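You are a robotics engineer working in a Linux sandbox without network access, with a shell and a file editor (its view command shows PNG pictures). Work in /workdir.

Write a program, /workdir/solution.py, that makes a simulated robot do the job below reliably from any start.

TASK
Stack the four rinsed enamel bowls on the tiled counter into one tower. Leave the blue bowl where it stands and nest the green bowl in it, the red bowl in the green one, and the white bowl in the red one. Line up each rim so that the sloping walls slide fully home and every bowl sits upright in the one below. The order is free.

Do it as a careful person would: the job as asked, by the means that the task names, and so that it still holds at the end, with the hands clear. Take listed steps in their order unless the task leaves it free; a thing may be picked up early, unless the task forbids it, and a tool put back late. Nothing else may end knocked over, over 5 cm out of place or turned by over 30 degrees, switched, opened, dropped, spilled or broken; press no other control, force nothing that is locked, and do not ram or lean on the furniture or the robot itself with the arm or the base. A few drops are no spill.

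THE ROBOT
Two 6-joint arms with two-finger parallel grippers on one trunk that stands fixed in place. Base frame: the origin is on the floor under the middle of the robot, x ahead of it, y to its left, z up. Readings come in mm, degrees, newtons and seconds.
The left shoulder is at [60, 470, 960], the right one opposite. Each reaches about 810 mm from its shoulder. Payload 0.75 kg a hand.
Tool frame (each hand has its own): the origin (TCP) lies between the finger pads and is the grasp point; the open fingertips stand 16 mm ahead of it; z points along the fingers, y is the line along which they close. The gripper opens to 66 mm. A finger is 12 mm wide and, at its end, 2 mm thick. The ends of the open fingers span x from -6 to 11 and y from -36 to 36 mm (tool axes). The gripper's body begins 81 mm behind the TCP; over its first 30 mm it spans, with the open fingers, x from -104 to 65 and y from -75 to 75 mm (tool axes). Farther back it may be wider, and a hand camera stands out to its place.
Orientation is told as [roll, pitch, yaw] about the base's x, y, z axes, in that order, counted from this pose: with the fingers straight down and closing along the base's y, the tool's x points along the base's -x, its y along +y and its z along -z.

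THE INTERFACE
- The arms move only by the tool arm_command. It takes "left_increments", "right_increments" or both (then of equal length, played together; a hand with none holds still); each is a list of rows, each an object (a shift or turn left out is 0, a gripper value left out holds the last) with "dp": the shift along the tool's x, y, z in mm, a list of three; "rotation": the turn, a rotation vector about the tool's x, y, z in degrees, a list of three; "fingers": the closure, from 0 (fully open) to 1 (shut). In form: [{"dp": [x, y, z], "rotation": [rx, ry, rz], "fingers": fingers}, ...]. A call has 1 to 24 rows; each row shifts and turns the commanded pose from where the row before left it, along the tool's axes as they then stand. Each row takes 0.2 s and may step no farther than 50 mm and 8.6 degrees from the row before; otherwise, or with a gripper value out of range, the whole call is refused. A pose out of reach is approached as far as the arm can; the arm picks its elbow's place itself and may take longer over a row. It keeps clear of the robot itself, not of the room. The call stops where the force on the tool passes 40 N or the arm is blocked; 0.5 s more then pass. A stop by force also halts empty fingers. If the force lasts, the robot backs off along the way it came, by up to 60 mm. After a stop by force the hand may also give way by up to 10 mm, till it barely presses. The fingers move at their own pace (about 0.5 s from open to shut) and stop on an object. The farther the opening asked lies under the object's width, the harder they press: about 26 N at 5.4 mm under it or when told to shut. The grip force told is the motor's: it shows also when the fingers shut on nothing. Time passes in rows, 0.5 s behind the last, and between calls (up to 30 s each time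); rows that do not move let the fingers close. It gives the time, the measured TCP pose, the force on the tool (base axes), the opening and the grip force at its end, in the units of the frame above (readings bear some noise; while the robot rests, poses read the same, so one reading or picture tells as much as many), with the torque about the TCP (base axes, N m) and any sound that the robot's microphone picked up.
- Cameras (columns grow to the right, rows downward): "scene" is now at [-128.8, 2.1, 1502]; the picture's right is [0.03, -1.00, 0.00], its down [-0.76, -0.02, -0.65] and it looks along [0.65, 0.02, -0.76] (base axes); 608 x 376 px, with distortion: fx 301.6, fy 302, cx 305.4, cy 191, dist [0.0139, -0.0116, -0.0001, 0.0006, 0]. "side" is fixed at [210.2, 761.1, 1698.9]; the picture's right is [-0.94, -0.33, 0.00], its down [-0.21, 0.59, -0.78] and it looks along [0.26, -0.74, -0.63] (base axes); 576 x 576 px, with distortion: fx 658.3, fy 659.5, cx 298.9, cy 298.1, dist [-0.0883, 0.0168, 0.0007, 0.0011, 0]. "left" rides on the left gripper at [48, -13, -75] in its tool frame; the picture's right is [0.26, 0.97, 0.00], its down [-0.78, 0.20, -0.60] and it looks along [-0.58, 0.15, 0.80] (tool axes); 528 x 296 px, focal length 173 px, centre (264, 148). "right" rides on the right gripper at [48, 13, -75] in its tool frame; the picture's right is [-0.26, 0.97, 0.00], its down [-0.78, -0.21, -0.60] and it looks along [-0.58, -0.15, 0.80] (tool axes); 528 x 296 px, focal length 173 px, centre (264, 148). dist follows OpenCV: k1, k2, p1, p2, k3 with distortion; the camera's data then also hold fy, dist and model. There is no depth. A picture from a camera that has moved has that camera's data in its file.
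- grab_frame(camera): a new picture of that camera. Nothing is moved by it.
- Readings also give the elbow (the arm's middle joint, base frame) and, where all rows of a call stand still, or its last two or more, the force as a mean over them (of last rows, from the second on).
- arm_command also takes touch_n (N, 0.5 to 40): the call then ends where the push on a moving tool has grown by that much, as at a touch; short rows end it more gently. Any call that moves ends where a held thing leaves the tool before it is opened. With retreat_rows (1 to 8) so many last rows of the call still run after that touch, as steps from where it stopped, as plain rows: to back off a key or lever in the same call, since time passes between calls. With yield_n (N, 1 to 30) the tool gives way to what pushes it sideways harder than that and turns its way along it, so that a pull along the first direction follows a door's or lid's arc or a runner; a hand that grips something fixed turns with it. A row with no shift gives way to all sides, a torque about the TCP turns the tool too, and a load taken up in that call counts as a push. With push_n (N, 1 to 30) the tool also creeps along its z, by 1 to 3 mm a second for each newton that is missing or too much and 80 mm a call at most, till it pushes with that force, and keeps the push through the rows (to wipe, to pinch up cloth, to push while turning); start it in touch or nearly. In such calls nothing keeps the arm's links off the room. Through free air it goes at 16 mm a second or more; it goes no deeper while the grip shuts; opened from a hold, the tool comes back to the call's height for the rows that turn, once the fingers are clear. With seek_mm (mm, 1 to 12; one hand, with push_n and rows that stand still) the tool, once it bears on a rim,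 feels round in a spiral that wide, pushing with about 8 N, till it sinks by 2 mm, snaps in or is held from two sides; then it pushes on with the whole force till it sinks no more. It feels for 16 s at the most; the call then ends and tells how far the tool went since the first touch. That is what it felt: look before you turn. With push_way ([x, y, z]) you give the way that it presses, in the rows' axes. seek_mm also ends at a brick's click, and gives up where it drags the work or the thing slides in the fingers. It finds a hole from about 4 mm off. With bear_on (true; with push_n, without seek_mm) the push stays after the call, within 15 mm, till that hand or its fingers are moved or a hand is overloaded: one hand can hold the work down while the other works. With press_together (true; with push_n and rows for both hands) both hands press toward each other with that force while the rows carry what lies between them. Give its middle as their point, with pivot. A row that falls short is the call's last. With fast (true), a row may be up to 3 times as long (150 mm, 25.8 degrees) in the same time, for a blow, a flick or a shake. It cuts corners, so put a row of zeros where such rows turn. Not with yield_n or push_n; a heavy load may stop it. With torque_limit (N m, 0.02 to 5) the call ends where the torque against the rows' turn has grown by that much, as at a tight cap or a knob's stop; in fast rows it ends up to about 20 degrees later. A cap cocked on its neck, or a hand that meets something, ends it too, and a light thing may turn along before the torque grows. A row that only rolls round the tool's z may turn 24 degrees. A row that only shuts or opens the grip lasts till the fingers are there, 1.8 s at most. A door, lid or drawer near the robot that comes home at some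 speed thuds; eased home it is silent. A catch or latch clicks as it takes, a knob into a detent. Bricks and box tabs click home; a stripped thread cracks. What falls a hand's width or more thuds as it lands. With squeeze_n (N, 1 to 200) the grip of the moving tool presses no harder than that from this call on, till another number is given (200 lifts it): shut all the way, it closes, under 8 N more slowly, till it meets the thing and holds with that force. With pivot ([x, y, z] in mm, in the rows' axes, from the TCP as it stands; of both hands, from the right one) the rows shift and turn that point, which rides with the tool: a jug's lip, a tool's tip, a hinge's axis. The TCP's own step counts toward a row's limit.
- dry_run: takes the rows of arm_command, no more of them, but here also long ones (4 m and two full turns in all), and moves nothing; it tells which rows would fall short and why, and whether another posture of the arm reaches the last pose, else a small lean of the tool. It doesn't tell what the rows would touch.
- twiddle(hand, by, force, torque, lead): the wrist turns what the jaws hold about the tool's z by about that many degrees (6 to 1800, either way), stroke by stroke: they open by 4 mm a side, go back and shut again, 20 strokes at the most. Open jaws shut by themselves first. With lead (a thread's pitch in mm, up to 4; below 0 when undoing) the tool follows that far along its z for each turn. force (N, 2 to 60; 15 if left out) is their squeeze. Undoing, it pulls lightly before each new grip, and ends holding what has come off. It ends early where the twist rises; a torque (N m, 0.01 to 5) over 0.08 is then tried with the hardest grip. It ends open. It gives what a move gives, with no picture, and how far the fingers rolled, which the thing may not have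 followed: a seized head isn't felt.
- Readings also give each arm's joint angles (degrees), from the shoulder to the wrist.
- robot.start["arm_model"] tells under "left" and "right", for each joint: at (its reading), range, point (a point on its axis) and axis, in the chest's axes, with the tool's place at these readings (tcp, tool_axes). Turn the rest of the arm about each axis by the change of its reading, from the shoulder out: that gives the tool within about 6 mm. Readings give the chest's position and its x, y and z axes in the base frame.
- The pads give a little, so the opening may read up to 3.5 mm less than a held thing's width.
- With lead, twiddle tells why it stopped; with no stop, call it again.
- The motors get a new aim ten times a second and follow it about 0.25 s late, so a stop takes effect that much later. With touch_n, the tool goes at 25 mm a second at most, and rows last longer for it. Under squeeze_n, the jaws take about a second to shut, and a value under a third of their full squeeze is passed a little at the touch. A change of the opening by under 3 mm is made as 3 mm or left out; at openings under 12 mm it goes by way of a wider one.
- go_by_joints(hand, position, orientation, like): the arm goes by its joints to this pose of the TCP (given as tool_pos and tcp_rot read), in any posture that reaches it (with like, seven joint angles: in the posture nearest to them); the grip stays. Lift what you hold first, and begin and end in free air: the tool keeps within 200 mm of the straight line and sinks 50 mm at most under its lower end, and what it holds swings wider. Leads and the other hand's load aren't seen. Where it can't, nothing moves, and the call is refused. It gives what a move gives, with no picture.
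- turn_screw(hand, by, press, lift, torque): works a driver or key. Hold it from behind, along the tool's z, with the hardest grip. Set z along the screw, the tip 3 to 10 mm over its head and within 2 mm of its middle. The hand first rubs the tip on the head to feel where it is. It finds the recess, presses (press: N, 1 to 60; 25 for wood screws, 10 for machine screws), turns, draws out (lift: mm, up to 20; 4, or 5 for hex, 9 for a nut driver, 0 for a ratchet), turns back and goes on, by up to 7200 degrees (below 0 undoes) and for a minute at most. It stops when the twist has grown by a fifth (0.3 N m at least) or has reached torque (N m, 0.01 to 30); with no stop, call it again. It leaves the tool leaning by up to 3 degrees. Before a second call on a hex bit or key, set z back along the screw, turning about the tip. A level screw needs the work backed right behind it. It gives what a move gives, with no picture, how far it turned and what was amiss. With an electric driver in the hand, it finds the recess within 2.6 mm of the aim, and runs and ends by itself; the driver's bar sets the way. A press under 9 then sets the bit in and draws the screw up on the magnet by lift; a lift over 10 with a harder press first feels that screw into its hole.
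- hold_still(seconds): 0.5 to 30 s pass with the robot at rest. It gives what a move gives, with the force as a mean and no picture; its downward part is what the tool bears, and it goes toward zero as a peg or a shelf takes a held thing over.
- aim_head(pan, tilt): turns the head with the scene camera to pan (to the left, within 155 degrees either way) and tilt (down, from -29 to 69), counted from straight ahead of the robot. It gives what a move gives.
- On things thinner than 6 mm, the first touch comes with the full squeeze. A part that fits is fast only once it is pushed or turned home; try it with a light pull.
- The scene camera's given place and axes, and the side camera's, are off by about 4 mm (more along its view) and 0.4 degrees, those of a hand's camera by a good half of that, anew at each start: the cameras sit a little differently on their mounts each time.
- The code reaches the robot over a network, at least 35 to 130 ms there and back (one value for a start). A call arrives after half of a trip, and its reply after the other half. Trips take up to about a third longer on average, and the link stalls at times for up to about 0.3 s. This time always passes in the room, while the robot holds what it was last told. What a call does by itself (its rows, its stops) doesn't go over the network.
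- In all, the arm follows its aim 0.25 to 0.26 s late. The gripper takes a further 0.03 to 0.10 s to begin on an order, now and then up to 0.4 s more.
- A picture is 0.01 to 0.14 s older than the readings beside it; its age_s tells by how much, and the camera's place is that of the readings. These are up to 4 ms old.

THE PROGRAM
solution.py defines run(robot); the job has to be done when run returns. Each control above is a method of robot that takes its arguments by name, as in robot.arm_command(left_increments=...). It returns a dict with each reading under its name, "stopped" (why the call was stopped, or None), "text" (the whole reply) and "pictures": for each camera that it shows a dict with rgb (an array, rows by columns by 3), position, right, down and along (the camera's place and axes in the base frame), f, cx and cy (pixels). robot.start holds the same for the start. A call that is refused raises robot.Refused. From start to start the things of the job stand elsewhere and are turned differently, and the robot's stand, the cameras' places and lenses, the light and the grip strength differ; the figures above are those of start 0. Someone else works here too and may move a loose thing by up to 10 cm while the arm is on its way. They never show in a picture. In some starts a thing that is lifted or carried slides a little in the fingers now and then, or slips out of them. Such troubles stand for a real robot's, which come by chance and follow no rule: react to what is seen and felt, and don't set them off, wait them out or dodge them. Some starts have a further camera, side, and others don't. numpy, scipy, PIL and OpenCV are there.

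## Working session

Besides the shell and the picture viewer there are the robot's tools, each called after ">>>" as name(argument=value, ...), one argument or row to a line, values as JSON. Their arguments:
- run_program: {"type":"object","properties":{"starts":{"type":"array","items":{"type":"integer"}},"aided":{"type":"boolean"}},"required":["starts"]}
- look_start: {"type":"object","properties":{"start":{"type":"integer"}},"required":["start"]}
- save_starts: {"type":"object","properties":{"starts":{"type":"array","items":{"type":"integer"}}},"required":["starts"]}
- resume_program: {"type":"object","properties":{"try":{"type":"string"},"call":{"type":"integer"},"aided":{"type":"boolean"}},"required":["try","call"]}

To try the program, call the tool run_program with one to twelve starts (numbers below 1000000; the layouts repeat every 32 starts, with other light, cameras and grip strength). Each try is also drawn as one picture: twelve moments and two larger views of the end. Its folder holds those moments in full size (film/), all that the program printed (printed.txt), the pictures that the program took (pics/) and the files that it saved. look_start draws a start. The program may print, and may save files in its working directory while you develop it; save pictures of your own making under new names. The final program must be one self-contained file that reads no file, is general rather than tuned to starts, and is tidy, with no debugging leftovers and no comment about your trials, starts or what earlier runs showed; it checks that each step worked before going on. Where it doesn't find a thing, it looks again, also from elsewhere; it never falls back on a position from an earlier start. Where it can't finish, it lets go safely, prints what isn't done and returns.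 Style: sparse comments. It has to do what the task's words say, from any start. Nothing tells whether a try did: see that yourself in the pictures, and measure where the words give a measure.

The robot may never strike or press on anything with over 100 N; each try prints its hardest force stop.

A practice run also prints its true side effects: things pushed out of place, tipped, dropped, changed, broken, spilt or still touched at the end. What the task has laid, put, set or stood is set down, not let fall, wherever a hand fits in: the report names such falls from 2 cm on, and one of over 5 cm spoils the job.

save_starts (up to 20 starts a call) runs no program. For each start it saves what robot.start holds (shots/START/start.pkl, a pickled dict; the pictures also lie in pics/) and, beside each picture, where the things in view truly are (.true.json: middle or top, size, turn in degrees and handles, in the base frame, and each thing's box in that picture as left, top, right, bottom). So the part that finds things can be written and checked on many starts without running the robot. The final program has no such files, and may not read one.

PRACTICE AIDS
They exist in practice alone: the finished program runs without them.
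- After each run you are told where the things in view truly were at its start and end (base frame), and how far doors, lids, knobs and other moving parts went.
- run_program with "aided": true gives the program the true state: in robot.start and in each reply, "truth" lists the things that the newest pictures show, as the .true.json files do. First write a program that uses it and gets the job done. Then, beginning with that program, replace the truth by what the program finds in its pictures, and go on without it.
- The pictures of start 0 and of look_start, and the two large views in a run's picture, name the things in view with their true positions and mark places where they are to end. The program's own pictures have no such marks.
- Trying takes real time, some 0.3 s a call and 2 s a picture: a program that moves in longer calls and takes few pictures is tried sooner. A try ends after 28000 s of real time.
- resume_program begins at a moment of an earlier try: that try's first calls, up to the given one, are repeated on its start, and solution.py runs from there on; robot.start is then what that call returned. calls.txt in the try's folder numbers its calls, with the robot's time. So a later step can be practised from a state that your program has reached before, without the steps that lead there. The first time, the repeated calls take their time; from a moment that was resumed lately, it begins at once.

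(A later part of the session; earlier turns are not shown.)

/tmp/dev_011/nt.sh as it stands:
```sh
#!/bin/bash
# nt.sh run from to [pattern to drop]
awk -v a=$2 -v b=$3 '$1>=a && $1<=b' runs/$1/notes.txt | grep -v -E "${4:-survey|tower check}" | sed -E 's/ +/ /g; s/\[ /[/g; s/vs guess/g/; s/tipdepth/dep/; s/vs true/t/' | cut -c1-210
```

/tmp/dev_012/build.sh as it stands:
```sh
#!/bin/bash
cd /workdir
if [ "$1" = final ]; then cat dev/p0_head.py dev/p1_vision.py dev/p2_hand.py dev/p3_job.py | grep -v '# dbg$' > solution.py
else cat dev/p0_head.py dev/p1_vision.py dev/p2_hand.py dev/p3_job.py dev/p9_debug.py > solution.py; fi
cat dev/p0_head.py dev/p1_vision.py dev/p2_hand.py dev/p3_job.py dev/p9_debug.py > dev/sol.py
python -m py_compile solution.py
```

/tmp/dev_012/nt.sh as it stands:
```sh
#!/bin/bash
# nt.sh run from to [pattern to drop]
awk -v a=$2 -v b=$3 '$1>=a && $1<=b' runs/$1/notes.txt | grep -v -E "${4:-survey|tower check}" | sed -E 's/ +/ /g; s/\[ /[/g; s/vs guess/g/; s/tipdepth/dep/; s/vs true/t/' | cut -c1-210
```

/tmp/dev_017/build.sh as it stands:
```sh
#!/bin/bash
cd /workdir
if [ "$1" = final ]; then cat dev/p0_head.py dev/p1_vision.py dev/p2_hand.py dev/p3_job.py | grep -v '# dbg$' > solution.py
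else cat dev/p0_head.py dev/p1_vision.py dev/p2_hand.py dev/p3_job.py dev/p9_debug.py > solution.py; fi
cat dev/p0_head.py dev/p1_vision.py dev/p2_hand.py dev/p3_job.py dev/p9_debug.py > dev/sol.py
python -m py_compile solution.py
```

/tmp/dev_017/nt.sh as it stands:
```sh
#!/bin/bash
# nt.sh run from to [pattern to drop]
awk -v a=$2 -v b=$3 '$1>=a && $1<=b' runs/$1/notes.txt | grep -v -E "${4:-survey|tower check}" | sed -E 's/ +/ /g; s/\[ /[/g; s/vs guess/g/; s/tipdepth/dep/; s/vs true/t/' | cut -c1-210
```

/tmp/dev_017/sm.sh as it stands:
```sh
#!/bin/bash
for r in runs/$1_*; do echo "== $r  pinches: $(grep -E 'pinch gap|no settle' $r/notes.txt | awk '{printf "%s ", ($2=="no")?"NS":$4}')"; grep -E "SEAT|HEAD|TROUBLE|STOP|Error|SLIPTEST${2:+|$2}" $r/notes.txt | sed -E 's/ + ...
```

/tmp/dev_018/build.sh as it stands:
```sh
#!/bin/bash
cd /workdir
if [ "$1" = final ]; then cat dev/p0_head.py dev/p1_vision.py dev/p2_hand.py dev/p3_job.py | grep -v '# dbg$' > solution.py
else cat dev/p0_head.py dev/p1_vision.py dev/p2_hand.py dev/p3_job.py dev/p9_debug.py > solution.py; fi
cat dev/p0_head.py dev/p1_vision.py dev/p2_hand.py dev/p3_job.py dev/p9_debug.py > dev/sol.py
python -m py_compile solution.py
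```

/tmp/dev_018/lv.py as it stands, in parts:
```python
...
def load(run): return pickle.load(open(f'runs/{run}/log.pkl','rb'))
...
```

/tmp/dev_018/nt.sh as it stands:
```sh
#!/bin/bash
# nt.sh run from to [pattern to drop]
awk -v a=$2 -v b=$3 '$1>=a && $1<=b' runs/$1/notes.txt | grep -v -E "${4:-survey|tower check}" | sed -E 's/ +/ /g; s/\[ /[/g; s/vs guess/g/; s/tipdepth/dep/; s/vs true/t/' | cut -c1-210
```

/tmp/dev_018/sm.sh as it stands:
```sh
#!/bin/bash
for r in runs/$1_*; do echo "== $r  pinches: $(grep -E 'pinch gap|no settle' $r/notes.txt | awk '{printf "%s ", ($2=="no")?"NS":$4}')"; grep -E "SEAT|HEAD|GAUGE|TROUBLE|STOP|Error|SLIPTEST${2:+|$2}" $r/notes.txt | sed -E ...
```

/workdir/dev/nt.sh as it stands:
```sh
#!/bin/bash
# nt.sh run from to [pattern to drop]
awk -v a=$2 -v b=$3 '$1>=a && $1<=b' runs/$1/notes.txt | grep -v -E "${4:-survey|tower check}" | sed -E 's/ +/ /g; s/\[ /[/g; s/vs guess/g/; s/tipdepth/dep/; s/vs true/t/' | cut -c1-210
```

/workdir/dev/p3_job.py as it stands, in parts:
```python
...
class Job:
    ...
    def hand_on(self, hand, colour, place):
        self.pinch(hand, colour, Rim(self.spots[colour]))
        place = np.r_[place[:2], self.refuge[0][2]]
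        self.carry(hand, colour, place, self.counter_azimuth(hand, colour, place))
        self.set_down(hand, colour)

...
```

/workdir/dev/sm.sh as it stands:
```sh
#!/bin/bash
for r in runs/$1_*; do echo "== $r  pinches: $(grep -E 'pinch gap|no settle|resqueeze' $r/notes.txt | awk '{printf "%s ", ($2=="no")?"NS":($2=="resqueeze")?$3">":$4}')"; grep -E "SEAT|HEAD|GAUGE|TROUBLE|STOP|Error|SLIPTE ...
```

```bash
cd /workdir; dev/sm.sh 020 'RESEAT' | grep -E "==|TROUBLE|STOP|RESEAT|Error" | cut -c1-170; echo; grep -h GAUGE runs/020*/notes.txt | awk '{printf "%s/%s ", $6,$8}'; echo; grep -h "tower check" runs/0{18,19,20}*/notes.txt | awk '{print $4}' | sort -n | tail -5 | tr '\n' ' '; echo; dev/nt.sh 020_start64 10 400 'survey|tower check|stage' | grep -B4 -A3 STOP | cut -c1-190;  dev/nt.sh 020_start70 10 400 'survey|tower check' | grep -B4 -A3 STOP | cut -c1-190
```

```text
== runs/020_start64  pinches: 3.1 3.1 5.3 3.1 6.2 2.9 
 27.5 STOP [520.3 -99.5 1095.2] 0.0 25.6 [-2.7, -3.7, -3.3]
 27.5 TROUBLE stopped in row 5 (right hand): the held thing left the tool; the commanded pose is now the measured one
== runs/020_start65  pinches: 7.4 3.7 3.1 4.0 3.4 
== runs/020_start66  pinches: 6.0 3.0 3.3 3.3 3.0 3.3 
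== runs/020_start67  pinches: 3.1 6.0 3.4 3.9 
== runs/020_start68  pinches: 3.1 3.4 3.1 
== runs/020_start69  pinches: 4.3 7.4 3.6 3.1 5.6 3.1 7.7 4.5 3.1 3.1 
== runs/020_start70  pinches: 3.0 4.8 6.1 8.4 6.1 3.0 4.2 4.6 12.5 7.4 8.4 6.8 3.4 3.0 4.9 3.2 9.1 7.4 3.4 
180.5 TROUBLE no firm grip on the red bowl
278.5 STOP [505. -17.6 1075.6] 0.0 25.3 [-6.1, 10.7, -5.0]
278.5 TROUBLE stopped in row 3 (left hand): the held thing left the tool; the commanded pose is now the measured one
== runs/020_start71  pinches: 3.0 3.4 3.0 
== runs/020_start72  pinches: 3.3 5.7 3.9 3.0 
== runs/020_start73  pinches: 5.7 3.2 8.9 7.5 3.4 3.2 
== runs/020_start74  pinches: 3.1 3.4 7.1 3.1 
== runs/020_start75  pinches: 3.1 7.3 3.1 3.1 

-0.2/1.1 3.5/0.7 1.2/1.8 1.3/1.5 0.9/1.3 1.2/1.7 -0.4/3.1 0.6/1.4 0.8/0.4 0.4/1.9 3.0/0.1 -0.0/1.1 1.5/1.1 1.4/1.0 3.1/1.5 -0.7/2.4 0.9/0.3 -0.5/1.7 -0.2/1.3 3.1/0.7 4.0/1.2 0.8/1.1 1.7/1.2 -0.2/1.9 0.3/1.6 1.5/1.2 -0.4/0.9 0.4/1.5 4.0/1.8 0.4/2.1 3.1/1.3 -0.1/1.1 4.8/0.6 -0.2/1.2 1.7/1.6 2.1/2.0 
0.04 0.04 0.04 0.04 0.05 
 21.3 pinch gap 3.1
 22.5 look 4 green g [-2.8 4.6 -0.5] n [1.2 1.4] sup 52 dep 13.1 gap 2.9 | t [4.8 3.5 -1.1] tilt 2 yaw 37.0
 23.8 look 6 green g [-0.7 0.8 0.7] n [0.7 0.7] sup 51 dep 14.0 gap 2.9 | t [3.9 2.6 -1.6] tilt 1 yaw 39.0
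 25.1 look 7 green g [0.3 -0.6 0.3] n [2.2 1.6] sup 49 dep 14.7 gap 2.9 | t [5.1 2.9 -0.6] tilt 2 yaw 39.0
 27.5 STOP [520.3 -99.5 1095.2] 0.0 25.6 [-2.7, -3.7, -3.3]
 27.5 TROUBLE stopped in row 5 (right hand): the held thing left the tool; the commanded pose is now the measured one
 35.4 PLAN green right lean 41 dist 649 relay None front 428.0
 39.4 look 9 blue g [13.8 1. -3.3] n [0.2 1.1] sup 92 dep -73.1 gap 65.5 | t [3. 1.4 -3.3] tilt 0 yaw 23.0
273.1 look 68 white g [-0.9 -0.2 0.1] n [-0.3 -0.2] sup 69 dep -0.8 gap 39.9 | t [-6.7 -3.4 -3.9] tilt 0 yaw 2.0
274.2 grip white az -88 miss [-0.3 0.5 1.2] d 560 J [-52.9 53.1 -89.6]
275.4 pinch gap 3.2
276.3 look 69 white g [-2.7 -2.1 -2.1] n [-1.7 -0.6] sup 57 dep 10.6 gap 3.0 | t [-2.6 -7. -4.8] tilt 3 yaw 35.0
278.5 STOP [505. -17.6 1075.6] 0.0 25.3 [-6.1, 10.7, -5.0]
278.5 TROUBLE stopped in row 3 (left hand): the held thing left the tool; the commanded pose is now the measured one
286.8 PLAN white left lean 55 dist 730 relay None front 486.0
290.6 look 72 red g [-17.2 -6.2 -0.4] n [-0.9 0.9] sup 68 dep -65.8 gap 65.9 | t [-3.7 -2.2 -0.4] tilt 0 yaw 24.0
```

```bash
cd /workdir && dev/nt.sh 020_start64 25 60 'tower check|stage' | cut -c1-170; python - <<'EOF'
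import pickle,numpy as np
from PIL import Image
ims=[]
for r,idx in (('020_start64',(5,8)),('020_start70',(70,71))):
    L=pickle.load(open(f'runs/{r}/log.pkl','rb'))
    for i in idx:
        print(r,i,L[i]['cam'],[(t['centre'],t['tilt']) for t in L[i]['truth'] if 'bowl' in t['name'] and 'centre' in t])
        ims.append(Image.fromarray(np.array(L[i]['pic']['rgb'],np.uint8)).resize((608,376)))
W=Image.new('RGB',(1216,752))
for k,im in enumerate(ims): W.paste(im,(608*(k%2),376*(k//2)))
W.save('v.png')
EOF
```

```text
 25.1 look 7 green g [0.3 -0.6 0.3] n [2.2 1.6] sup 49 dep 14.7 gap 2.9 | t [5.1 2.9 -0.6] tilt 2 yaw 39.0
 27.5 STOP [520.3 -99.5 1095.2] 0.0 25.6 [-2.7, -3.7, -3.3]
 27.5 TROUBLE stopped in row 5 (right hand): the held thing left the tool; the commanded pose is now the measured one
 35.4 survey red [553.5 258.7 981. ] 0.91
 35.4 survey white [588.2 -473.4 981. ] 0.98
 35.4 survey green [534.4 -184.2 981. ] 0.88
 35.4 survey blue [494.5 12.6 981. ] 0.75
 35.4 PLAN green right lean 41 dist 649 relay None front 428.0
 39.4 look 9 blue g [13.8 1. -3.3] n [0.2 1.1] sup 92 dep -73.1 gap 65.5 | t [3. 1.4 -3.3] tilt 0 yaw 23.0
 43.1 look 10 green g [7.5 0.3 -0.8] n [-0.3 0.1] sup 73 dep -56.2 gap 39.6 | t [4.8 3. -0.8] tilt 0 yaw 1.0
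 45.0 look 11 green g [-0.2 -0.2 0.7] n [0.2 -0.8] sup 77 dep 6.3 gap 39.6 | t [4.3 3. -0.1] tilt 0 yaw 1.0
 46.2 grip green az 77 miss [1.3 0.9 -0.3] d 427 J [-38.6 35.3 -103.4]
 47.4 pinch gap 3.1
 48.6 look 12 green g [3.4 0.9 0.4] n [2.4 2.1] sup 50 dep 15.8 gap 2.9 | t [4.6 2.5 0.1] tilt 3 yaw 39.0
 50.0 look 14 green g [-2. 1.2 -6.3] n [0.5 2.6] sup 49 dep 11.4 gap 3.1 | t [1.1 1.7 1.4] tilt 2 yaw 0.0
 51.4 look 15 green g [0.8 0.3 0. ] n [1.5 0.9] sup 48 dep 11.3 gap 2.9 | t [2.3 1.1 1.2] tilt 1 yaw 0.0
 53.6 look 16 green g [-0.5 0.2 -0.5] n [-0.7 0.3] sup 52 dep 11.2 gap 2.9 | t [0.7 0.2 0.4] tilt 1 yaw 15.0
020_start64 5 scene [([554.0, -178.0, 973.0], 2), ([559.0, 261.0, 951.0], 0), ([591.0, -481.0, 951.0], 0), ([505.0, 10.0, 951.0], 0)]
020_start64 8 scene [([536.0, -185.0, 951.0], 0), ([559.0, 261.0, 951.0], 0), ([591.0, -481.0, 951.0], 0)]
020_start70 70 scene [([639.0, 38.0, 966.0], 0), ([638.0, 35.0, 981.0], 0), ([511.0, -81.0, 974.0], 3), ([634.0, 37.0, 951.0], 0)]
020_start70 71 scene [([640.0, 39.0, 966.0], 0), ([639.0, 36.0, 981.0], 0), ([483.0, -17.0, 951.0], 0)]
```

View /workdir/v.png

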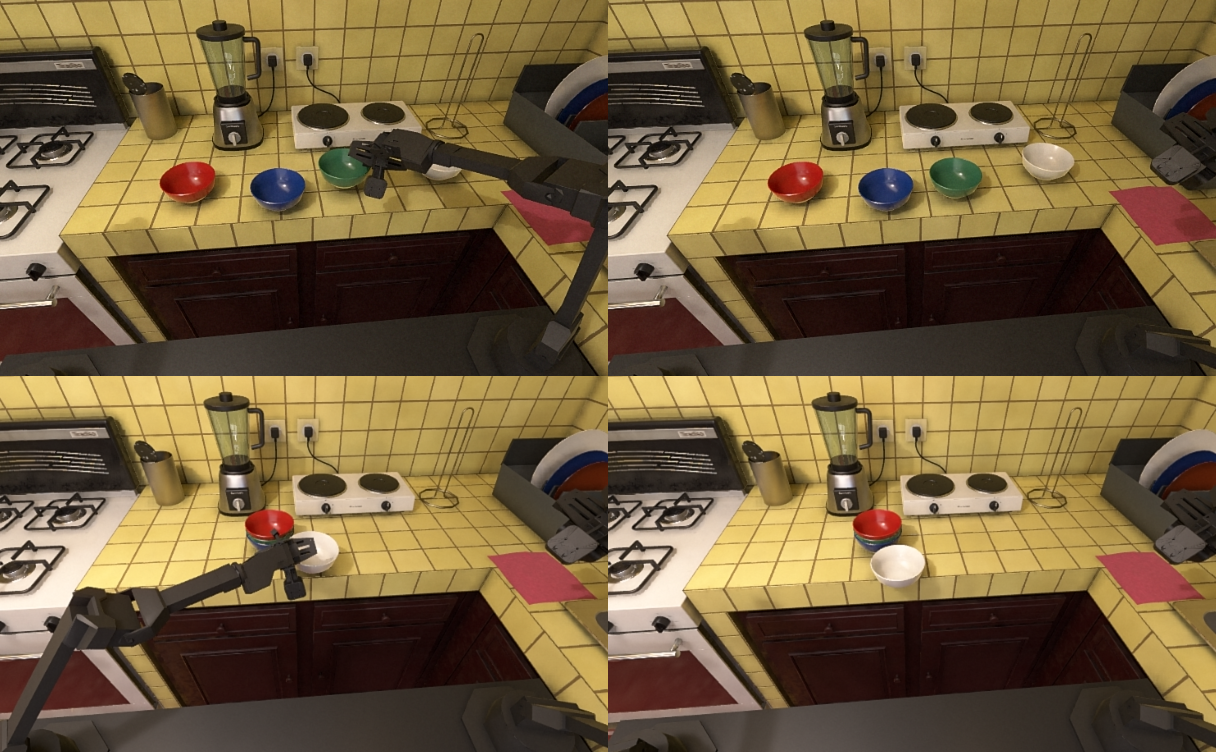

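```bash
cd /workdir && python - <<'EOF'
p='dev/p3_job.py'; s=open(p).read()
a='''        place = np.r_[place[:2], self.refuge[0][2]]
'''
b='''        place = place + np.clip(self.refuge[0] - self.spots[colour], -LEEWAY, LEEWAY)
'''
assert a in s
s=s.replace(a,'''        offset = self.refuge[0] - self.spots[colour]    # from the head's terms to the hand's
        place = place + np.r_[np.clip(offset[:2], -12, 12), offset[2]]
''')
open(p,'w').write(s)
EOF
dev/build.sh; python - <<'EOF'
import pickle,glob,numpy as np
for f in sorted(glob.glob('runs/0[12]*/log.pkl')):
    if f<'runs/015': continue
    L=pickle.load(open(f,'rb'))
    seen=[]
    first=[np.array(t['centre']) for t in L[0]['truth'] if 'bowl' in t['name'] and 'centre' in t]
    odd=[]
    for i,l in enumerate(L[:4]):
        for t in l['truth']:
            if 'bowl' in t['name'] and 'centre' in t:
                d=min(np.linalg.norm(np.array(t['centre'])-c) for c in first)
                if d>15 and len(first)==4: odd.append((i,t['centre']))
    if odd: print(f,odd)
EOF
grep -hE "look .* vs guess" runs/0{15,16,17,18,19,20}*/notes.txt | sed -E 's/\[ */[/g' | awk '{gsub(/[][]/,""); if ($7*$7+$8*$8>900 && $0 ~ /gap (3[89]|4[01]|6[56])/) print}' | cut -c1-150 | head -20
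```

```text
 45.1   look 11 green vs guess -32.1   1.2  14.7 n -6.7  2.1 sup 78 tipdepth -30.3 gap 65.5 | vs true -10.1  12.6   2.2 tilt 7 yaw 8.0
 64.4   look 16 green vs guess 10.   29.5 -13.8 n 2.6 -2.9 sup 108 tipdepth -81.3 gap 66.0 | vs true 9.5  27.2 -13.8 tilt 1 yaw 33.0
```

>>> run_program(
  starts=[76,77,78,79,80,81,82,83,84,85,86,102],
  aided=true,
)

```text
start 76: the program ran to its end; ended at 167 s after 123 calls; force stops 0; side effects: none; picture: runs/021_start76/film.png
truly, at the start (base frame, mm): enamel bowl middle [569.0, -189.0, 951.0], turned -85.0 degrees; enamel bowl top [560.0, 7.0, 924.0], turned -126.0 degrees; enamel bowl middle [620.0, 299.0, 951.0], turned -2.0 degrees; enamel bowl top [569.0, -187.0, 924.0], turned -85.0 degrees; enamel bowl middle [605.0, -444.0, 951.0], turned -41.0 degrees; enamel bowl top [618.0, 299.0, 924.0], turned -2.0 degrees; pink dish cloth middle [437.0, -734.0, 921.0], its own corners [[333.0, -636.0, 921.0], [337.0, -833.0, 921.0], [536.0, -829.0, 921.0], [531.0, -632.0, 921.0]], 100% lying open; stove oven dial middle [440.0, 657.0, 833.0], turned to 0.0 degrees (shut 0.0, open 260.0)
truly, at the end (base frame, mm): enamel bowl middle [566.0, 10.0, 966.0], turned -85.0 degrees; enamel bowl top [566.0, 12.0, 924.0], turned -125.0 degrees; enamel bowl middle [567.0, 11.0, 981.0], turned -45.0 degrees; enamel bowl top [566.0, 12.0, 939.0], turned -85.0 degrees; enamel bowl middle [568.0, 14.0, 996.0], turned 35.0 degrees; enamel bowl top [566.0, 12.0, 954.0], turned -45.0 degrees; pink dish cloth middle [437.0, -734.0, 921.0], its own corners [[333.0, -636.0, 921.0], [337.0, -833.0, 921.0], [536.0, -829.0, 921.0], [531.0, -632.0, 921.0]], 100% lying open; stove oven dial middle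 [440.0, 657.0, 833.0], turned to 0.0 degrees (shut 0.0, open 260.0); stove front right knob middle [441.0, 814.0, 833.0], turned to 0.0 degrees (shut 0.0, open 160.0)
truly, parts that move: stove oven dial turns from 0 (shut) to 260 (open) degrees: 0 at the start, 0 to 0 on the way, 0 at the end; stove front right knob turns from 0 (shut) to 160 (open) degrees: 0 at the start, 0 to 0 on the way, 0 at the end; left hot plate heat dial turns from 210 (shut) to 0 (open) degrees: 210 at the start, 210 to 210 on the way, 210 at the end; blender speed dial turns from 0 (shut) to 110 (open) degrees: 0 at the start, 0 to 0 on the way, 0 at the end; right hot plate heat dial turns from 210 (shut) to 0 (open) degrees: 210 at the start, 210 to 210 on the way, 210 at the end; dish cabinet right drawer slides from 0 (shut) to 312 (open) mm: 0 at the start, 0 to 0 on the way, 0 at the end; dish cabinet left drawer slides from 0 (shut) to 312 (open) mm: 0 at the start, 0 to 0 on the way, 0 at the end
All four bowls are nested.

start 77: the program ran to its end; ended at 199 s after 162 calls; force stops 0; side effects: none; picture: runs/021_start77/film.png
truly, at the start (base frame, mm): enamel bowl middle [516.0, -195.0, 951.0], turned -97.0 degrees; enamel bowl top [631.0, 86.0, 924.0], turned -10.0 degrees; enamel bowl middle [604.0, 331.0, 951.0], turned -57.0 degrees; enamel bowl top [516.0, -193.0, 924.0], turned -97.0 degrees; enamel bowl middle [541.0, -495.0, 951.0], turned -32.0 degrees; enamel bowl top [603.0, 333.0, 924.0], turned -57.0 degrees; pink dish cloth middle [387.0, -734.0, 921.0], its own corners [[283.0, -636.0, 921.0], [287.0, -833.0, 921.0], [486.0, -829.0, 921.0], [481.0, -632.0, 921.0]], 100% lying open; enamel bowl middle [633.0, 85.0, 951.0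], turned -10.0 degrees
truly, at the end (base frame, mm): enamel bowl middle [611.0, 89.0, 966.0], turned -82.0 degrees; enamel bowl top [611.0, 91.0, 924.0], turned -2.0 degrees; enamel bowl middle [611.0, 89.0, 981.0], turned -82.0 degrees; enamel bowl top [611.0, 91.0, 939.0], turned -82.0 degrees; enamel bowl middle [613.0, 93.0, 996.0], turned 38.0 degrees; enamel bowl top [611.0, 91.0, 954.0], turned -82.0 degrees; pink dish cloth middle [387.0, -734.0, 921.0], its own corners [[283.0, -636.0, 921.0], [287.0, -833.0, 921.0], [486.0, -829.0, 921.0], [481.0, -632.0, 921.0]], 100% lying open; stove oven dial middle [390.0, 657.0, 833.0], turned to 0.0 degrees (shut 0.0, open 260.0); stove front right knob middle [391.0, 814.0, 833.0], turned to 0.0 degrees (shut 0.0, open 160.0)
truly, parts that move: stove oven dial turns from 0 (shut) to 260 (open) degrees: 0 at the start, 0 to 0 on the way, 0 at the end; stove front right knob turns from 0 (shut) to 160 (open) degrees: 0 at the start, 0 to 0 on the way, 0 at the end; left hot plate heat dial turns from 210 (shut) to 0 (open) degrees: 210 at the start, 210 to 210 on the way, 210 at the end; right hot plate heat dial turns from 210 (shut) to 0 (open) degrees: 210 at the start, 210 to 210 on the way, 210 at the end; dish cabinet right drawer slides from 0 (shut) to 312 (open) mm: 0 at the start, 0 to 0 on the way, 0 at the end; blender speed dial turns from 0 (shut) to 110 (open) degrees: 0 at the start, 0 to 0 on the way, 0 at the end; dish cabinet left drawer slides from 0 (shut) to 312 (open) mm: 0 at the start, 0 to 0 on the way, 0 at the end
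Setback: the green bowl slid in the fingers.
All four bowls are nested.

start 78: the program ran to its end; ended at 162 s after 116 calls; force stops 0; side effects: none; picture: runs/021_start78/film.png
truly, at the start (base frame, mm): enamel bowl middle [450.0, -223.0, 951.0], turned -88.0 degrees; enamel bowl top [469.0, 73.0, 924.0], turned 102.0 degrees; enamel bowl middle [525.0, 270.0, 951.0], turned -82.0 degrees; enamel bowl top [450.0, -221.0, 924.0], turned -88.0 degrees; enamel bowl middle [394.0, -406.0, 951.0], turned 85.0 degrees; enamel bowl top [525.0, 272.0, 924.0], turned -82.0 degrees; enamel bowl middle [469.0, 75.0, 951.0], turned 102.0 degrees; left hot plate heat dial middle [639.0, -160.0, 959.0], turned to 210.0 degrees (shut 210.0, open 0.0); blender speed dial middle [662.0, 150.0, 975.0], turned to 0.0 degrees (shut 0.0, open 110.0); right hot plate heat dial middle [639.0, -380.0, 959.0], turned to 210.0 degrees (shut 210.0, open 0.0)
truly, at the end (base frame, mm): enamel bowl middle [469.0, 78.0, 966.0], turned -20.0 degrees; enamel bowl top [466.0, 79.0, 924.0], turned 100.0 degrees; enamel bowl middle [466.0, 77.0, 981.0], turned -100.0 degrees; enamel bowl top [466.0, 79.0, 939.0], turned -20.0 degrees; enamel bowl middle [465.0, 80.0, 997.0], turned 140.0 degrees; enamel bowl top [466.0, 79.0, 954.0], turned -100.0 degrees; pink dish cloth middle [287.0, -734.0, 921.0], its own corners [[183.0, -636.0, 921.0], [187.0, -833.0, 921.0], [386.0, -829.0, 921.0], [381.0, -632.0, 921.0]], 100% lying open; stove oven dial middle [290.0, 658.0, 833.0], turned to 0.0 degrees (shut 0.0, open 260.0); right hot plate heat dial middle [639.0, -380.0, 959.0], turned to 210.0 degrees (shut 210.0, open 0.0)
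truly, parts that move: left hot plate heat dial turns from 210 (shut) to 0 (open) degrees: 210 at the start, 210 to 210 on the way, 210 at the end; blender speed dial turns from 0 (shut) to 110 (open) degrees: 0 at the start, 0 to 0 on the way, 0 at the end; right hot plate heat dial turns from 210 (shut) to 0 (open) degrees: 210 at the start, 210 to 210 on the way, 210 at the end; stove oven dial turns from 0 (shut) to 260 (open) degrees: 0 at the start, 0 to 0 on the way, 0 at the end; stove front right knob turns from 0 (shut) to 160 (open) degrees: 0 at the start, 0 to 0 on the way, 0 at the end; dish cabinet left drawer slides from 0 (shut) to 312 (open) mm: 0 at the start, 0 to 0 on the way, 0 at the end; dish cabinet right drawer slides from 0 (shut) to 312 (open) mm: 0 at the start, 0 to 0 on the way, 0 at the end
All four bowls are nested.

start 79: the program ran to its end; ended at 159 s after 119 calls; force stops 0; side effects: none; picture: runs/021_start79/film.png
truly, at the start (base frame, mm): enamel bowl middle [438.0, -226.0, 951.0], turned 100.0 degrees; enamel bowl top [529.0, 51.0, 924.0], turned 74.0 degrees; enamel bowl middle [423.0, 326.0, 951.0], turned -112.0 degrees; enamel bowl top [438.0, -228.0, 924.0], turned 100.0 degrees; enamel bowl middle [439.0, -449.0, 951.0], turned 170.0 degrees; enamel bowl top [424.0, 328.0, 924.0], turned -112.0 degrees; enamel bowl middle [530.0, 53.0, 951.0], turned 74.0 degrees; stove oven dial middle [290.0, 657.0, 833.0], turned to 0.0 degrees (shut 0.0, open 260.0); left hot plate heat dial middle [639.0, -160.0, 959.0], turned to 210.0 degrees (shut 210.0, open 0.0)
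truly, at the end (base frame, mm): enamel bowl middle [525.0, 61.0, 966.0], turned 154.0 degrees; enamel bowl top [527.0, 60.0, 924.0], turned 74.0 degrees; enamel bowl middle [525.0, 58.0, 981.0], turned -126.0 degrees; enamel bowl top [527.0, 60.0, 939.0], turned 154.0 degrees; enamel bowl middle [526.0, 58.0, 997.0], turned -126.0 degrees; enamel bowl top [527.0, 60.0, 954.0], turned -126.0 degrees; pink dish cloth middle [287.0, -734.0, 921.0], its own corners [[183.0, -636.0, 921.0], [187.0, -833.0, 921.0], [386.0, -829.0, 921.0], [381.0, -632.0, 921.0]], 100% lying open; stove oven dial middle [290.0, 657.0, 833.0], turned to 0.0 degrees (shut 0.0, open 260.0); stove front right knob middle [291.0, 814.0, 833.0], turned to 0.0 degrees (shut 0.0, open 160.0); right hot plate heat dial middle [638.0, -380.0, 959.0], turned to 210.0 degrees (shut 210.0, open 0.0)
truly, parts that move: stove oven dial turns from 0 (shut) to 260 (open) degrees: 0 at the start, 0 to 0 on the way, 0 at the end; left hot plate heat dial turns from 210 (shut) to 0 (open) degrees: 210 at the start, 210 to 210 on the way, 210 at the end; right hot plate heat dial turns from 210 (shut) to 0 (open) degrees: 210 at the start, 210 to 210 on the way, 210 at the end; stove front right knob turns from 0 (shut) to 160 (open) degrees: 0 at the start, 0 to 0 on the way, 0 at the end; blender speed dial turns from 0 (shut) to 110 (open) degrees: 0 at the start, 0 to 0 on the way, 0 at the end; dish cabinet right drawer slides from 0 (shut) to 312 (open) mm: 0 at the start, 0 to 0 on the way, 0 at the end; dish cabinet left drawer slides from 0 (shut) to 312 (open) mm: 0 at the start, 0 to 0 on the way, 0 at the end
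All four bowls are nested.

start 80: the program ran to its end; ended at 150 s after 112 calls; force stops 0; side effects: none; picture: runs/021_start80/film.png
truly, at the start (base frame, mm): enamel bowl middle [584.0, -212.0, 951.0], turned 170.0 degrees; enamel bowl top [542.0, -10.0, 924.0], turned 61.0 degrees; enamel bowl middle [457.0, 321.0, 951.0], turned -20.0 degrees; enamel bowl top [586.0, -212.0, 924.0], turned 170.0 degrees; enamel bowl middle [486.0, -433.0, 951.0], turned 160.0 degrees; enamel bowl top [455.0, 322.0, 924.0], turned -20.0 degrees; enamel bowl middle [543.0, -8.0, 951.0], turned 61.0 degrees; stove oven dial middle [340.0, 658.0, 833.0], turned to 0.0 degrees (shut 0.0, open 260.0); left hot plate heat dial middle [689.0, -160.0, 959.0], turned to 210.0 degrees (shut 210.0, open 0.0)
truly, at the end (base frame, mm): enamel bowl middle [536.0, -8.0, 966.0], turned 169.0 degrees; enamel bowl top [538.0, -8.0, 924.0], turned 49.0 degrees; enamel bowl middle [539.0, -10.0, 982.0], turned -71.0 degrees; enamel bowl top [538.0, -8.0, 939.0], turned 169.0 degrees; enamel bowl middle [536.0, -9.0, 997.0], turned -151.0 degrees; enamel bowl top [538.0, -7.0, 956.0], turned -71.0 degrees; pink dish cloth middle [337.0, -734.0, 921.0], its own corners [[233.0, -636.0, 921.0], [237.0, -833.0, 921.0], [436.0, -829.0, 921.0], [431.0, -632.0, 921.0]], 100% lying open; stove oven dial middle [340.0, 658.0, 833.0], turned to 0.0 degrees (shut 0.0, open 260.0)
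truly, parts that move: stove oven dial turns from 0 (shut) to 260 (open) degrees: 0 at the start, 0 to 0 on the way, 0 at the end; left hot plate heat dial turns from 210 (shut) to 0 (open) degrees: 210 at the start, 210 to 210 on the way, 210 at the end; stove front right knob turns from 0 (shut) to 160 (open) degrees: 0 at the start, 0 to 0 on the way, 0 at the end; blender speed dial turns from 0 (shut) to 110 (open) degrees: 0 at the start, 0 to 0 on the way, 0 at the end; right hot plate heat dial turns from 210 (shut) to 0 (open) degrees: 210 at the start, 210 to 210 on the way, 210 at the end; dish cabinet right drawer slides from 0 (shut) to 312 (open) mm: 0 at the start, 0 to 0 on the way, 0 at the end; dish cabinet left drawer slides from 0 (shut) to 312 (open) mm: 0 at the start, 0 to 0 on the way, 0 at the end
All four bowls are nested.

start 81: the program ran to its end; ended at 207 s after 165 calls; force stops 0; side effects: none; picture: runs/021_start81/film.png
truly, at the start (base frame, mm): enamel bowl middle [522.0, -200.0, 951.0], turned 32.0 degrees; enamel bowl top [641.0, 76.0, 924.0], turned -87.0 degrees; enamel bowl middle [604.0, 309.0, 951.0], turned 112.0 degrees; enamel bowl top [520.0, -201.0, 924.0], turned 32.0 degrees; enamel bowl middle [540.0, -433.0, 951.0], turned 17.0 degrees; enamel bowl top [605.0, 307.0, 924.0], turned 112.0 degrees; enamel bowl middle [641.0, 74.0, 951.0], turned -87.0 degrees
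truly, at the end (base frame, mm): enamel bowl middle [626.0, 85.0, 966.0], turned 40.0 degrees; enamel bowl top [624.0, 84.0, 924.0], turned -80.0 degrees; enamel bowl middle [624.0, 86.0, 981.0], turned 80.0 degrees; enamel bowl top [624.0, 84.0, 939.0], turned 40.0 degrees; enamel bowl middle [626.0, 85.0, 996.0], turned 40.0 degrees; enamel bowl top [624.0, 84.0, 954.0], turned 80.0 degrees; pink dish cloth middle [387.0, -734.0, 921.0], its own corners [[283.0, -636.0, 921.0], [287.0, -833.0, 921.0], [486.0, -829.0, 921.0], [481.0, -632.0, 921.0]], 100% lying open; stove oven dial middle [390.0, 657.0, 833.0], turned to 0.0 degrees (shut 0.0, open 260.0)
truly, parts that move: stove oven dial turns from 0 (shut) to 260 (open) degrees: 0 at the start, 0 to 0 on the way, 0 at the end; stove front right knob turns from 0 (shut) to 160 (open) degrees: 0 at the start, 0 to 0 on the way, 0 at the end; left hot plate heat dial turns from 210 (shut) to 0 (open) degrees: 210 at the start, 210 to 210 on the way, 210 at the end; right hot plate heat dial turns from 210 (shut) to 0 (open) degrees: 210 at the start, 210 to 210 on the way, 210 at the end; dish cabinet right drawer slides from 0 (shut) to 312 (open) mm: 0 at the start, 0 to 0 on the way, 0 at the end; blender speed dial turns from 0 (shut) to 110 (open) degrees: 0 at the start, 0 to 0 on the way, 0 at the end; dish cabinet left drawer slides from 0 (shut) to 312 (open) mm: 0 at the start, 0 to 0 on the way, 0 at the end
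All four bowls are nested.

start 82: the program ran to its end; ended at 235 s after 196 calls; force stops 0; side effects: enamel bowl was pushed out of place; picture: runs/021_start82/film.png
truly, at the start (base frame, mm): enamel bowl middle [504.0, -209.0, 951.0], turned -25.0 degrees; enamel bowl top [571.0, 49.0, 924.0], turned -73.0 degrees; enamel bowl middle [564.0, 262.0, 951.0], turned -155.0 degrees; enamel bowl top [502.0, -208.0, 924.0], turned -25.0 degrees; enamel bowl middle [646.0, -466.0, 951.0], turned -87.0 degrees; enamel bowl top [566.0, 263.0, 924.0], turned -155.0 degrees; stove oven dial middle [390.0, 657.0, 833.0], turned to 0.0 degrees (shut 0.0, open 260.0); enamel bowl middle [572.0, 47.0, 951.0], turned -73.0 degrees
truly, at the end (base frame, mm): enamel bowl middle [599.0, 105.0, 966.0], turned -6.0 degrees; enamel bowl top [597.0, 105.0, 924.0], turned -86.0 degrees; enamel bowl middle [595.0, 104.0, 981.0], turned -166.0 degrees; enamel bowl top [597.0, 105.0, 939.0], turned -6.0 degrees; enamel bowl middle [599.0, 105.0, 996.0], turned -6.0 degrees; enamel bowl top [597.0, 105.0, 954.0], turned -166.0 degrees; pink dish cloth middle [387.0, -734.0, 921.0], its own corners [[283.0, -636.0, 921.0], [287.0, -833.0, 921.0], [486.0, -829.0, 921.0], [481.0, -632.0, 921.0]], 100% lying open; stove oven dial middle [390.0, 657.0, 833.0], turned to 0.0 degrees (shut 0.0, open 260.0); stove front right knob middle [391.0, 814.0, 833.0], turned to 0.0 degrees (shut 0.0, open 160.0)
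truly, parts that move: stove oven dial turns from 0 (shut) to 260 (open) degrees: 0 at the start, 0 to 0 on the way, 0 at the end; stove front right knob turns from 0 (shut) to 160 (open) degrees: 0 at the start, 0 to 0 on the way, 0 at the end; right hot plate heat dial turns from 210 (shut) to 0 (open) degrees: 210 at the start, 210 to 210 on the way, 210 at the end; left hot plate heat dial turns from 210 (shut) to 0 (open) degrees: 210 at the start, 210 to 210 on the way, 210 at the end; dish cabinet right drawer slides from 0 (shut) to 312 (open) mm: 0 at the start, 0 to 0 on the way, 0 at the end; blender speed dial turns from 0 (shut) to 110 (open) degrees: 0 at the start, 0 to 0 on the way, 0 at the end; dish cabinet left drawer slides from 0 (shut) to 312 (open) mm: 0 at the start, 0 to 0 on the way, 0 at the end
Setback: the tower was moved.
All four bowls are nested.

start 83: the program ran to its end; ended at 434 s after 318 calls; force stops 0; side effects: enamel bowl was pushed out of place; picture: runs/021_start83/film.png
truly, at the start (base frame, mm): enamel bowl middle [598.0, -203.0, 951.0], turned 170.0 degrees; enamel bowl top [609.0, -14.0, 924.0], turned -12.0 degrees; enamel bowl middle [589.0, 273.0, 951.0], turned -45.0 degrees; enamel bowl top [600.0, -203.0, 924.0], turned 170.0 degrees; enamel bowl middle [534.0, -502.0, 951.0], turned -154.0 degrees; enamel bowl top [587.0, 275.0, 924.0], turned -45.0 degrees; pink dish cloth middle [387.0, -734.0, 921.0], its own corners [[283.0, -636.0, 921.0], [287.0, -833.0, 921.0], [486.0, -829.0, 921.0], [481.0, -632.0, 921.0]], 100% lying open; stove oven dial middle [390.0, 658.0, 833.0], turned to 0.0 degrees (shut 0.0, open 260.0)
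truly, at the end (base frame, mm): enamel bowl middle [577.0, -20.0, 966.0], turned 156.0 degrees; enamel bowl top [579.0, -21.0, 924.0], turned -44.0 degrees; enamel bowl middle [577.0, -20.0, 981.0], turned 156.0 degrees; enamel bowl top [579.0, -21.0, 939.0], turned 156.0 degrees; enamel bowl middle [578.0, -23.0, 996.0], turned -124.0 degrees; enamel bowl top [579.0, -21.0, 954.0], turned 156.0 degrees; pink dish cloth middle [387.0, -734.0, 921.0], its own corners [[283.0, -636.0, 921.0], [287.0, -833.0, 921.0], [486.0, -829.0, 921.0], [481.0, -632.0, 921.0]], 100% lying open; stove oven dial middle [390.0, 658.0, 833.0], turned to 0.0 degrees (shut 0.0, open 260.0); stove front right knob middle [390.0, 814.0, 833.0], turned to 0.0 degrees (shut 0.0, open 160.0)
truly, parts that move: stove oven dial turns from 0 (shut) to 260 (open) degrees: 0 at the start, 0 to 0 on the way, 0 at the end; stove front right knob turns from 0 (shut) to 160 (open) degrees: 0 at the start, 0 to 0 on the way, 0 at the end; left hot plate heat dial turns from 210 (shut) to 0 (open) degrees: 210 at the start, 210 to 210 on the way, 210 at the end; blender speed dial turns from 0 (shut) to 110 (open) degrees: 0 at the start, 0 to 0 on the way, 0 at the end; right hot plate heat dial turns from 210 (shut) to 0 (open) degrees: 210 at the start, 210 to 210 on the way, 210 at the end; dish cabinet right drawer slides from 0 (shut) to 312 (open) mm: 0 at the start, 0 to 0 on the way, 0 at the end; dish cabinet left drawer slides from 0 (shut) to 312 (open) mm: 0 at the start, 0 to 0 on the way, 0 at the end
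Setback: no firm grip on the red bowl.
Setback: no firm grip on the red bowl.
Setback: no firm grip on the red bowl.
All four bowls are nested.

start 84: the program ran to its end; ended at 202 s after 152 calls; force stops 0; side effects: none; picture: runs/021_start84/film.png
truly, at the start (base frame, mm): enamel bowl middle [507.0, -316.0, 951.0], turned -6.0 degrees; enamel bowl top [522.0, 40.0, 924.0], turned -103.0 degrees; enamel bowl middle [460.0, 291.0, 951.0], turned -127.0 degrees; enamel bowl top [505.0, -316.0, 924.0], turned -6.0 degrees; enamel bowl middle [513.0, -516.0, 951.0], turned -2.0 degrees; enamel bowl top [461.0, 293.0, 924.0], turned -127.0 degrees; stove oven dial middle [290.0, 657.0, 833.0], turned to 0.0 degrees (shut 0.0, open 260.0); enamel bowl middle [521.0, 38.0, 951.0], turned -103.0 degrees; left hot plate heat dial middle [639.0, -160.0, 959.0], turned to 210.0 degrees (shut 210.0, open 0.0); right hot plate heat dial middle [638.0, -380.0, 959.0], turned to 210.0 degrees (shut 210.0, open 0.0)
truly, at the end (base frame, mm): enamel bowl middle [526.0, 41.0, 966.0], turned 56.0 degrees; enamel bowl top [525.0, 40.0, 924.0], turned -104.0 degrees; enamel bowl middle [523.0, 38.0, 981.0], turned -144.0 degrees; enamel bowl top [525.0, 40.0, 939.0], turned 56.0 degrees; enamel bowl middle [526.0, 41.0, 996.0], turned 56.0 degrees; enamel bowl top [525.0, 40.0, 954.0], turned -144.0 degrees; pink dish cloth middle [287.0, -734.0, 921.0], its own corners [[183.0, -636.0, 921.0], [187.0, -833.0, 921.0], [386.0, -829.0, 921.0], [381.0, -632.0, 921.0]], 100% lying open; stove oven dial middle [290.0, 657.0, 833.0], turned to 0.0 degrees (shut 0.0, open 260.0); right hot plate heat dial middle [638.0, -380.0, 959.0], turned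 to 210.0 degrees (shut 210.0, open 0.0)
truly, parts that move: stove oven dial turns from 0 (shut) to 260 (open) degrees: 0 at the start, 0 to 0 on the way, 0 at the end; left hot plate heat dial turns from 210 (shut) to 0 (open) degrees: 210 at the start, 210 to 210 on the way, 210 at the end; right hot plate heat dial turns from 210 (shut) to 0 (open) degrees: 210 at the start, 210 to 210 on the way, 210 at the end; stove front right knob turns from 0 (shut) to 160 (open) degrees: 0 at the start, 0 to 0 on the way, 0 at the end; blender speed dial turns from 0 (shut) to 110 (open) degrees: 0 at the start, 0 to 0 on the way, 0 at the end; dish cabinet right drawer slides from 0 (shut) to 312 (open) mm: 0 at the start, 0 to 0 on the way, 0 at the end; dish cabinet left drawer slides from 0 (shut) to 312 (open) mm: 0 at the start, 0 to 0 on the way, 0 at the end
All four bowls are nested.

start 85: the program ran to its end; ended at 179 s after 130 calls; force stops 0; side effects: none; picture: runs/021_start85/film.png
truly, at the start (base frame, mm): enamel bowl middle [415.0, -186.0, 951.0], turned -10.0 degrees; enamel bowl top [512.0, 40.0, 924.0], turned 110.0 degrees; enamel bowl middle [405.0, 255.0, 951.0], turned -22.0 degrees; enamel bowl top [413.0, -186.0, 924.0], turned -10.0 degrees; enamel bowl middle [491.0, -493.0, 951.0], turned -149.0 degrees; enamel bowl top [403.0, 256.0, 924.0], turned -22.0 degrees; stove oven dial middle [290.0, 658.0, 833.0], turned to 0.0 degrees (shut 0.0, open 260.0); enamel bowl middle [511.0, 42.0, 951.0], turned 110.0 degrees; left hot plate heat dial middle [639.0, -160.0, 959.0], turned to 210.0 degrees (shut 210.0, open 0.0); right hot plate heat dial middle [639.0, -380.0, 959.0], turned to 210.0 degrees (shut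 210.0, open 0.0)
truly, at the end (base frame, mm): enamel bowl middle [521.0, 37.0, 966.0], turned 37.0 degrees; enamel bowl top [519.0, 36.0, 924.0], turned 117.0 degrees; enamel bowl middle [521.0, 36.0, 981.0], turned -3.0 degrees; enamel bowl top [519.0, 36.0, 939.0], turned 37.0 degrees; enamel bowl middle [519.0, 34.0, 996.0], turned -83.0 degrees; enamel bowl top [519.0, 36.0, 954.0], turned -3.0 degrees; pink dish cloth middle [287.0, -734.0, 921.0], its own corners [[183.0, -636.0, 921.0], [187.0, -833.0, 921.0], [386.0, -829.0, 921.0], [381.0, -632.0, 921.0]], 100% lying open; stove oven dial middle [290.0, 658.0, 833.0], turned to 0.0 degrees (shut 0.0, open 260.0); stove front right knob middle [290.0, 814.0, 833.0], turned to 0.0 degrees (shut 0.0, open 160.0); right hot plate heat dial middle [639.0, -380.0, 959.0], turned to 210.0 degrees (shut 210.0, open 0.0)
truly, parts that move: stove oven dial turns from 0 (shut) to 260 (open) degrees: 0 at the start, 0 to 0 on the way, 0 at the end; left hot plate heat dial turns from 210 (shut) to 0 (open) degrees: 210 at the start, 210 to 210 on the way, 210 at the end; right hot plate heat dial turns from 210 (shut) to 0 (open) degrees: 210 at the start, 210 to 210 on the way, 210 at the end; stove front right knob turns from 0 (shut) to 160 (open) degrees: 0 at the start, 0 to 0 on the way, 0 at the end; blender speed dial turns from 0 (shut) to 110 (open) degrees: 0 at the start, 0 to 0 on the way, 0 at the end; dish cabinet right drawer slides from 0 (shut) to 312 (open) mm: 0 at the start, 0 to 0 on the way, 0 at the end; dish cabinet left drawer slides from 0 (shut) to 312 (open) mm: 0 at the start, 0 to 0 on the way, 0 at the end
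All four bowls are nested.

start 86: the program ran to its end; ended at 231 s after 191 calls; force stops 0; side effects: none; picture: runs/021_start86/film.png
truly, at the start (base frame, mm): enamel bowl middle [581.0, -191.0, 951.0], turned -20.0 degrees; enamel bowl top [657.0, 60.0, 924.0], turned -55.0 degrees; enamel bowl middle [584.0, 343.0, 951.0], turned -105.0 degrees; enamel bowl top [579.0, -190.0, 924.0], turned -20.0 degrees; enamel bowl middle [653.0, -404.0, 951.0], turned -87.0 degrees; pink dish cloth middle [437.0, -734.0, 921.0], its own corners [[333.0, -636.0, 921.0], [337.0, -833.0, 921.0], [536.0, -829.0, 921.0], [531.0, -632.0, 921.0]], 100% lying open
truly, at the end (base frame, mm): enamel bowl middle [667.0, 69.0, 966.0], turned 31.0 degrees; enamel bowl top [665.0, 68.0, 924.0], turned -49.0 degrees; enamel bowl middle [663.0, 66.0, 981.0], turned -129.0 degrees; enamel bowl top [665.0, 68.0, 939.0], turned 31.0 degrees; enamel bowl middle [665.0, 66.0, 996.0], turned -89.0 degrees; enamel bowl top [665.0, 68.0, 954.0], turned -129.0 degrees; pink dish cloth middle [437.0, -734.0, 921.0], its own corners [[333.0, -636.0, 921.0], [337.0, -833.0, 921.0], [536.0, -829.0, 921.0], [531.0, -632.0, 921.0]], 100% lying open; stove oven dial middle [440.0, 658.0, 833.0], turned to 0.0 degrees (shut 0.0, open 260.0); stove front right knob middle [440.0, 814.0, 833.0], turned to 0.0 degrees (shut 0.0, open 160.0)
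truly, parts that move: stove oven dial turns from 0 (shut) to 260 (open) degrees: 0 at the start, 0 to 0 on the way, 0 at the end; stove front right knob turns from 0 (shut) to 160 (open) degrees: 0 at the start, 0 to 0 on the way, 0 at the end; left hot plate heat dial turns from 210 (shut) to 0 (open) degrees: 210 at the start, 210 to 210 on the way, 210 at the end; right hot plate heat dial turns from 210 (shut) to 0 (open) degrees: 210 at the start, 210 to 210 on the way, 210 at the end; dish cabinet right drawer slides from 0 (shut) to 312 (open) mm: 0 at the start, 0 to 0 on the way, 0 at the end; blender speed dial turns from 0 (shut) to 110 (open) degrees: 0 at the start, 0 to 0 on the way, 0 at the end; dish cabinet left drawer slides from 0 (shut) to 312 (open) mm: 0 at the start, 0 to 0 on the way, 0 at the end
All four bowls are nested.

start 102: the program ran to its end; ended at 259 s after 184 calls; force stops 0; side effects: none; picture: runs/021_start102/film.png
truly, at the start (base frame, mm): enamel bowl middle [663.0, -192.0, 951.0], turned 27.0 degrees; enamel bowl top [635.0, 29.0, 924.0], turned -172.0 degrees; enamel bowl middle [556.0, 216.0, 951.0], turned 10.0 degrees; enamel bowl top [661.0, -193.0, 924.0], turned 27.0 degrees; enamel bowl middle [575.0, -403.0, 951.0], turned 176.0 degrees; enamel bowl top [554.0, 216.0, 924.0], turned 10.0 degrees; stove oven dial middle [440.0, 657.0, 833.0], turned to 0.0 degrees (shut 0.0, open 260.0)
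truly, at the end (base frame, mm): enamel bowl middle [619.0, 30.0, 966.0], turned 65.0 degrees; enamel bowl top [618.0, 28.0, 924.0], turned -175.0 degrees; enamel bowl middle [620.0, 27.0, 981.0], turned -15.0 degrees; enamel bowl top [618.0, 28.0, 939.0], turned 65.0 degrees; enamel bowl middle [618.0, 26.0, 996.0], turned -95.0 degrees; enamel bowl top [618.0, 28.0, 954.0], turned -15.0 degrees; pink dish cloth middle [437.0, -734.0, 921.0], its own corners [[333.0, -636.0, 921.0], [337.0, -833.0, 921.0], [536.0, -829.0, 921.0], [531.0, -632.0, 921.0]], 100% lying open; stove oven dial middle [440.0, 657.0, 833.0], turned to 0.0 degrees (shut 0.0, open 260.0)
truly, parts that move: stove oven dial turns from 0 (shut) to 260 (open) degrees: 0 at the start, 0 to 0 on the way, 0 at the end; stove front right knob turns from 0 (shut) to 160 (open) degrees: 0 at the start, 0 to 0 on the way, 0 at the end; left hot plate heat dial turns from 210 (shut) to 0 (open) degrees: 210 at the start, 210 to 210 on the way, 210 at the end; blender speed dial turns from 0 (shut) to 110 (open) degrees: 0 at the start, 0 to 0 on the way, 0 at the end; right hot plate heat dial turns from 210 (shut) to 0 (open) degrees: 210 at the start, 210 to 210 on the way, 210 at the end; dish cabinet left drawer slides from 0 (shut) to 312 (open) mm: 0 at the start, 0 to 0 on the way, 0 at the end; dish cabinet right drawer slides from 0 (shut) to 312 (open) mm: 0 at the start, 0 to 0 on the way, 0 at the end
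All four bowls are nested.
```

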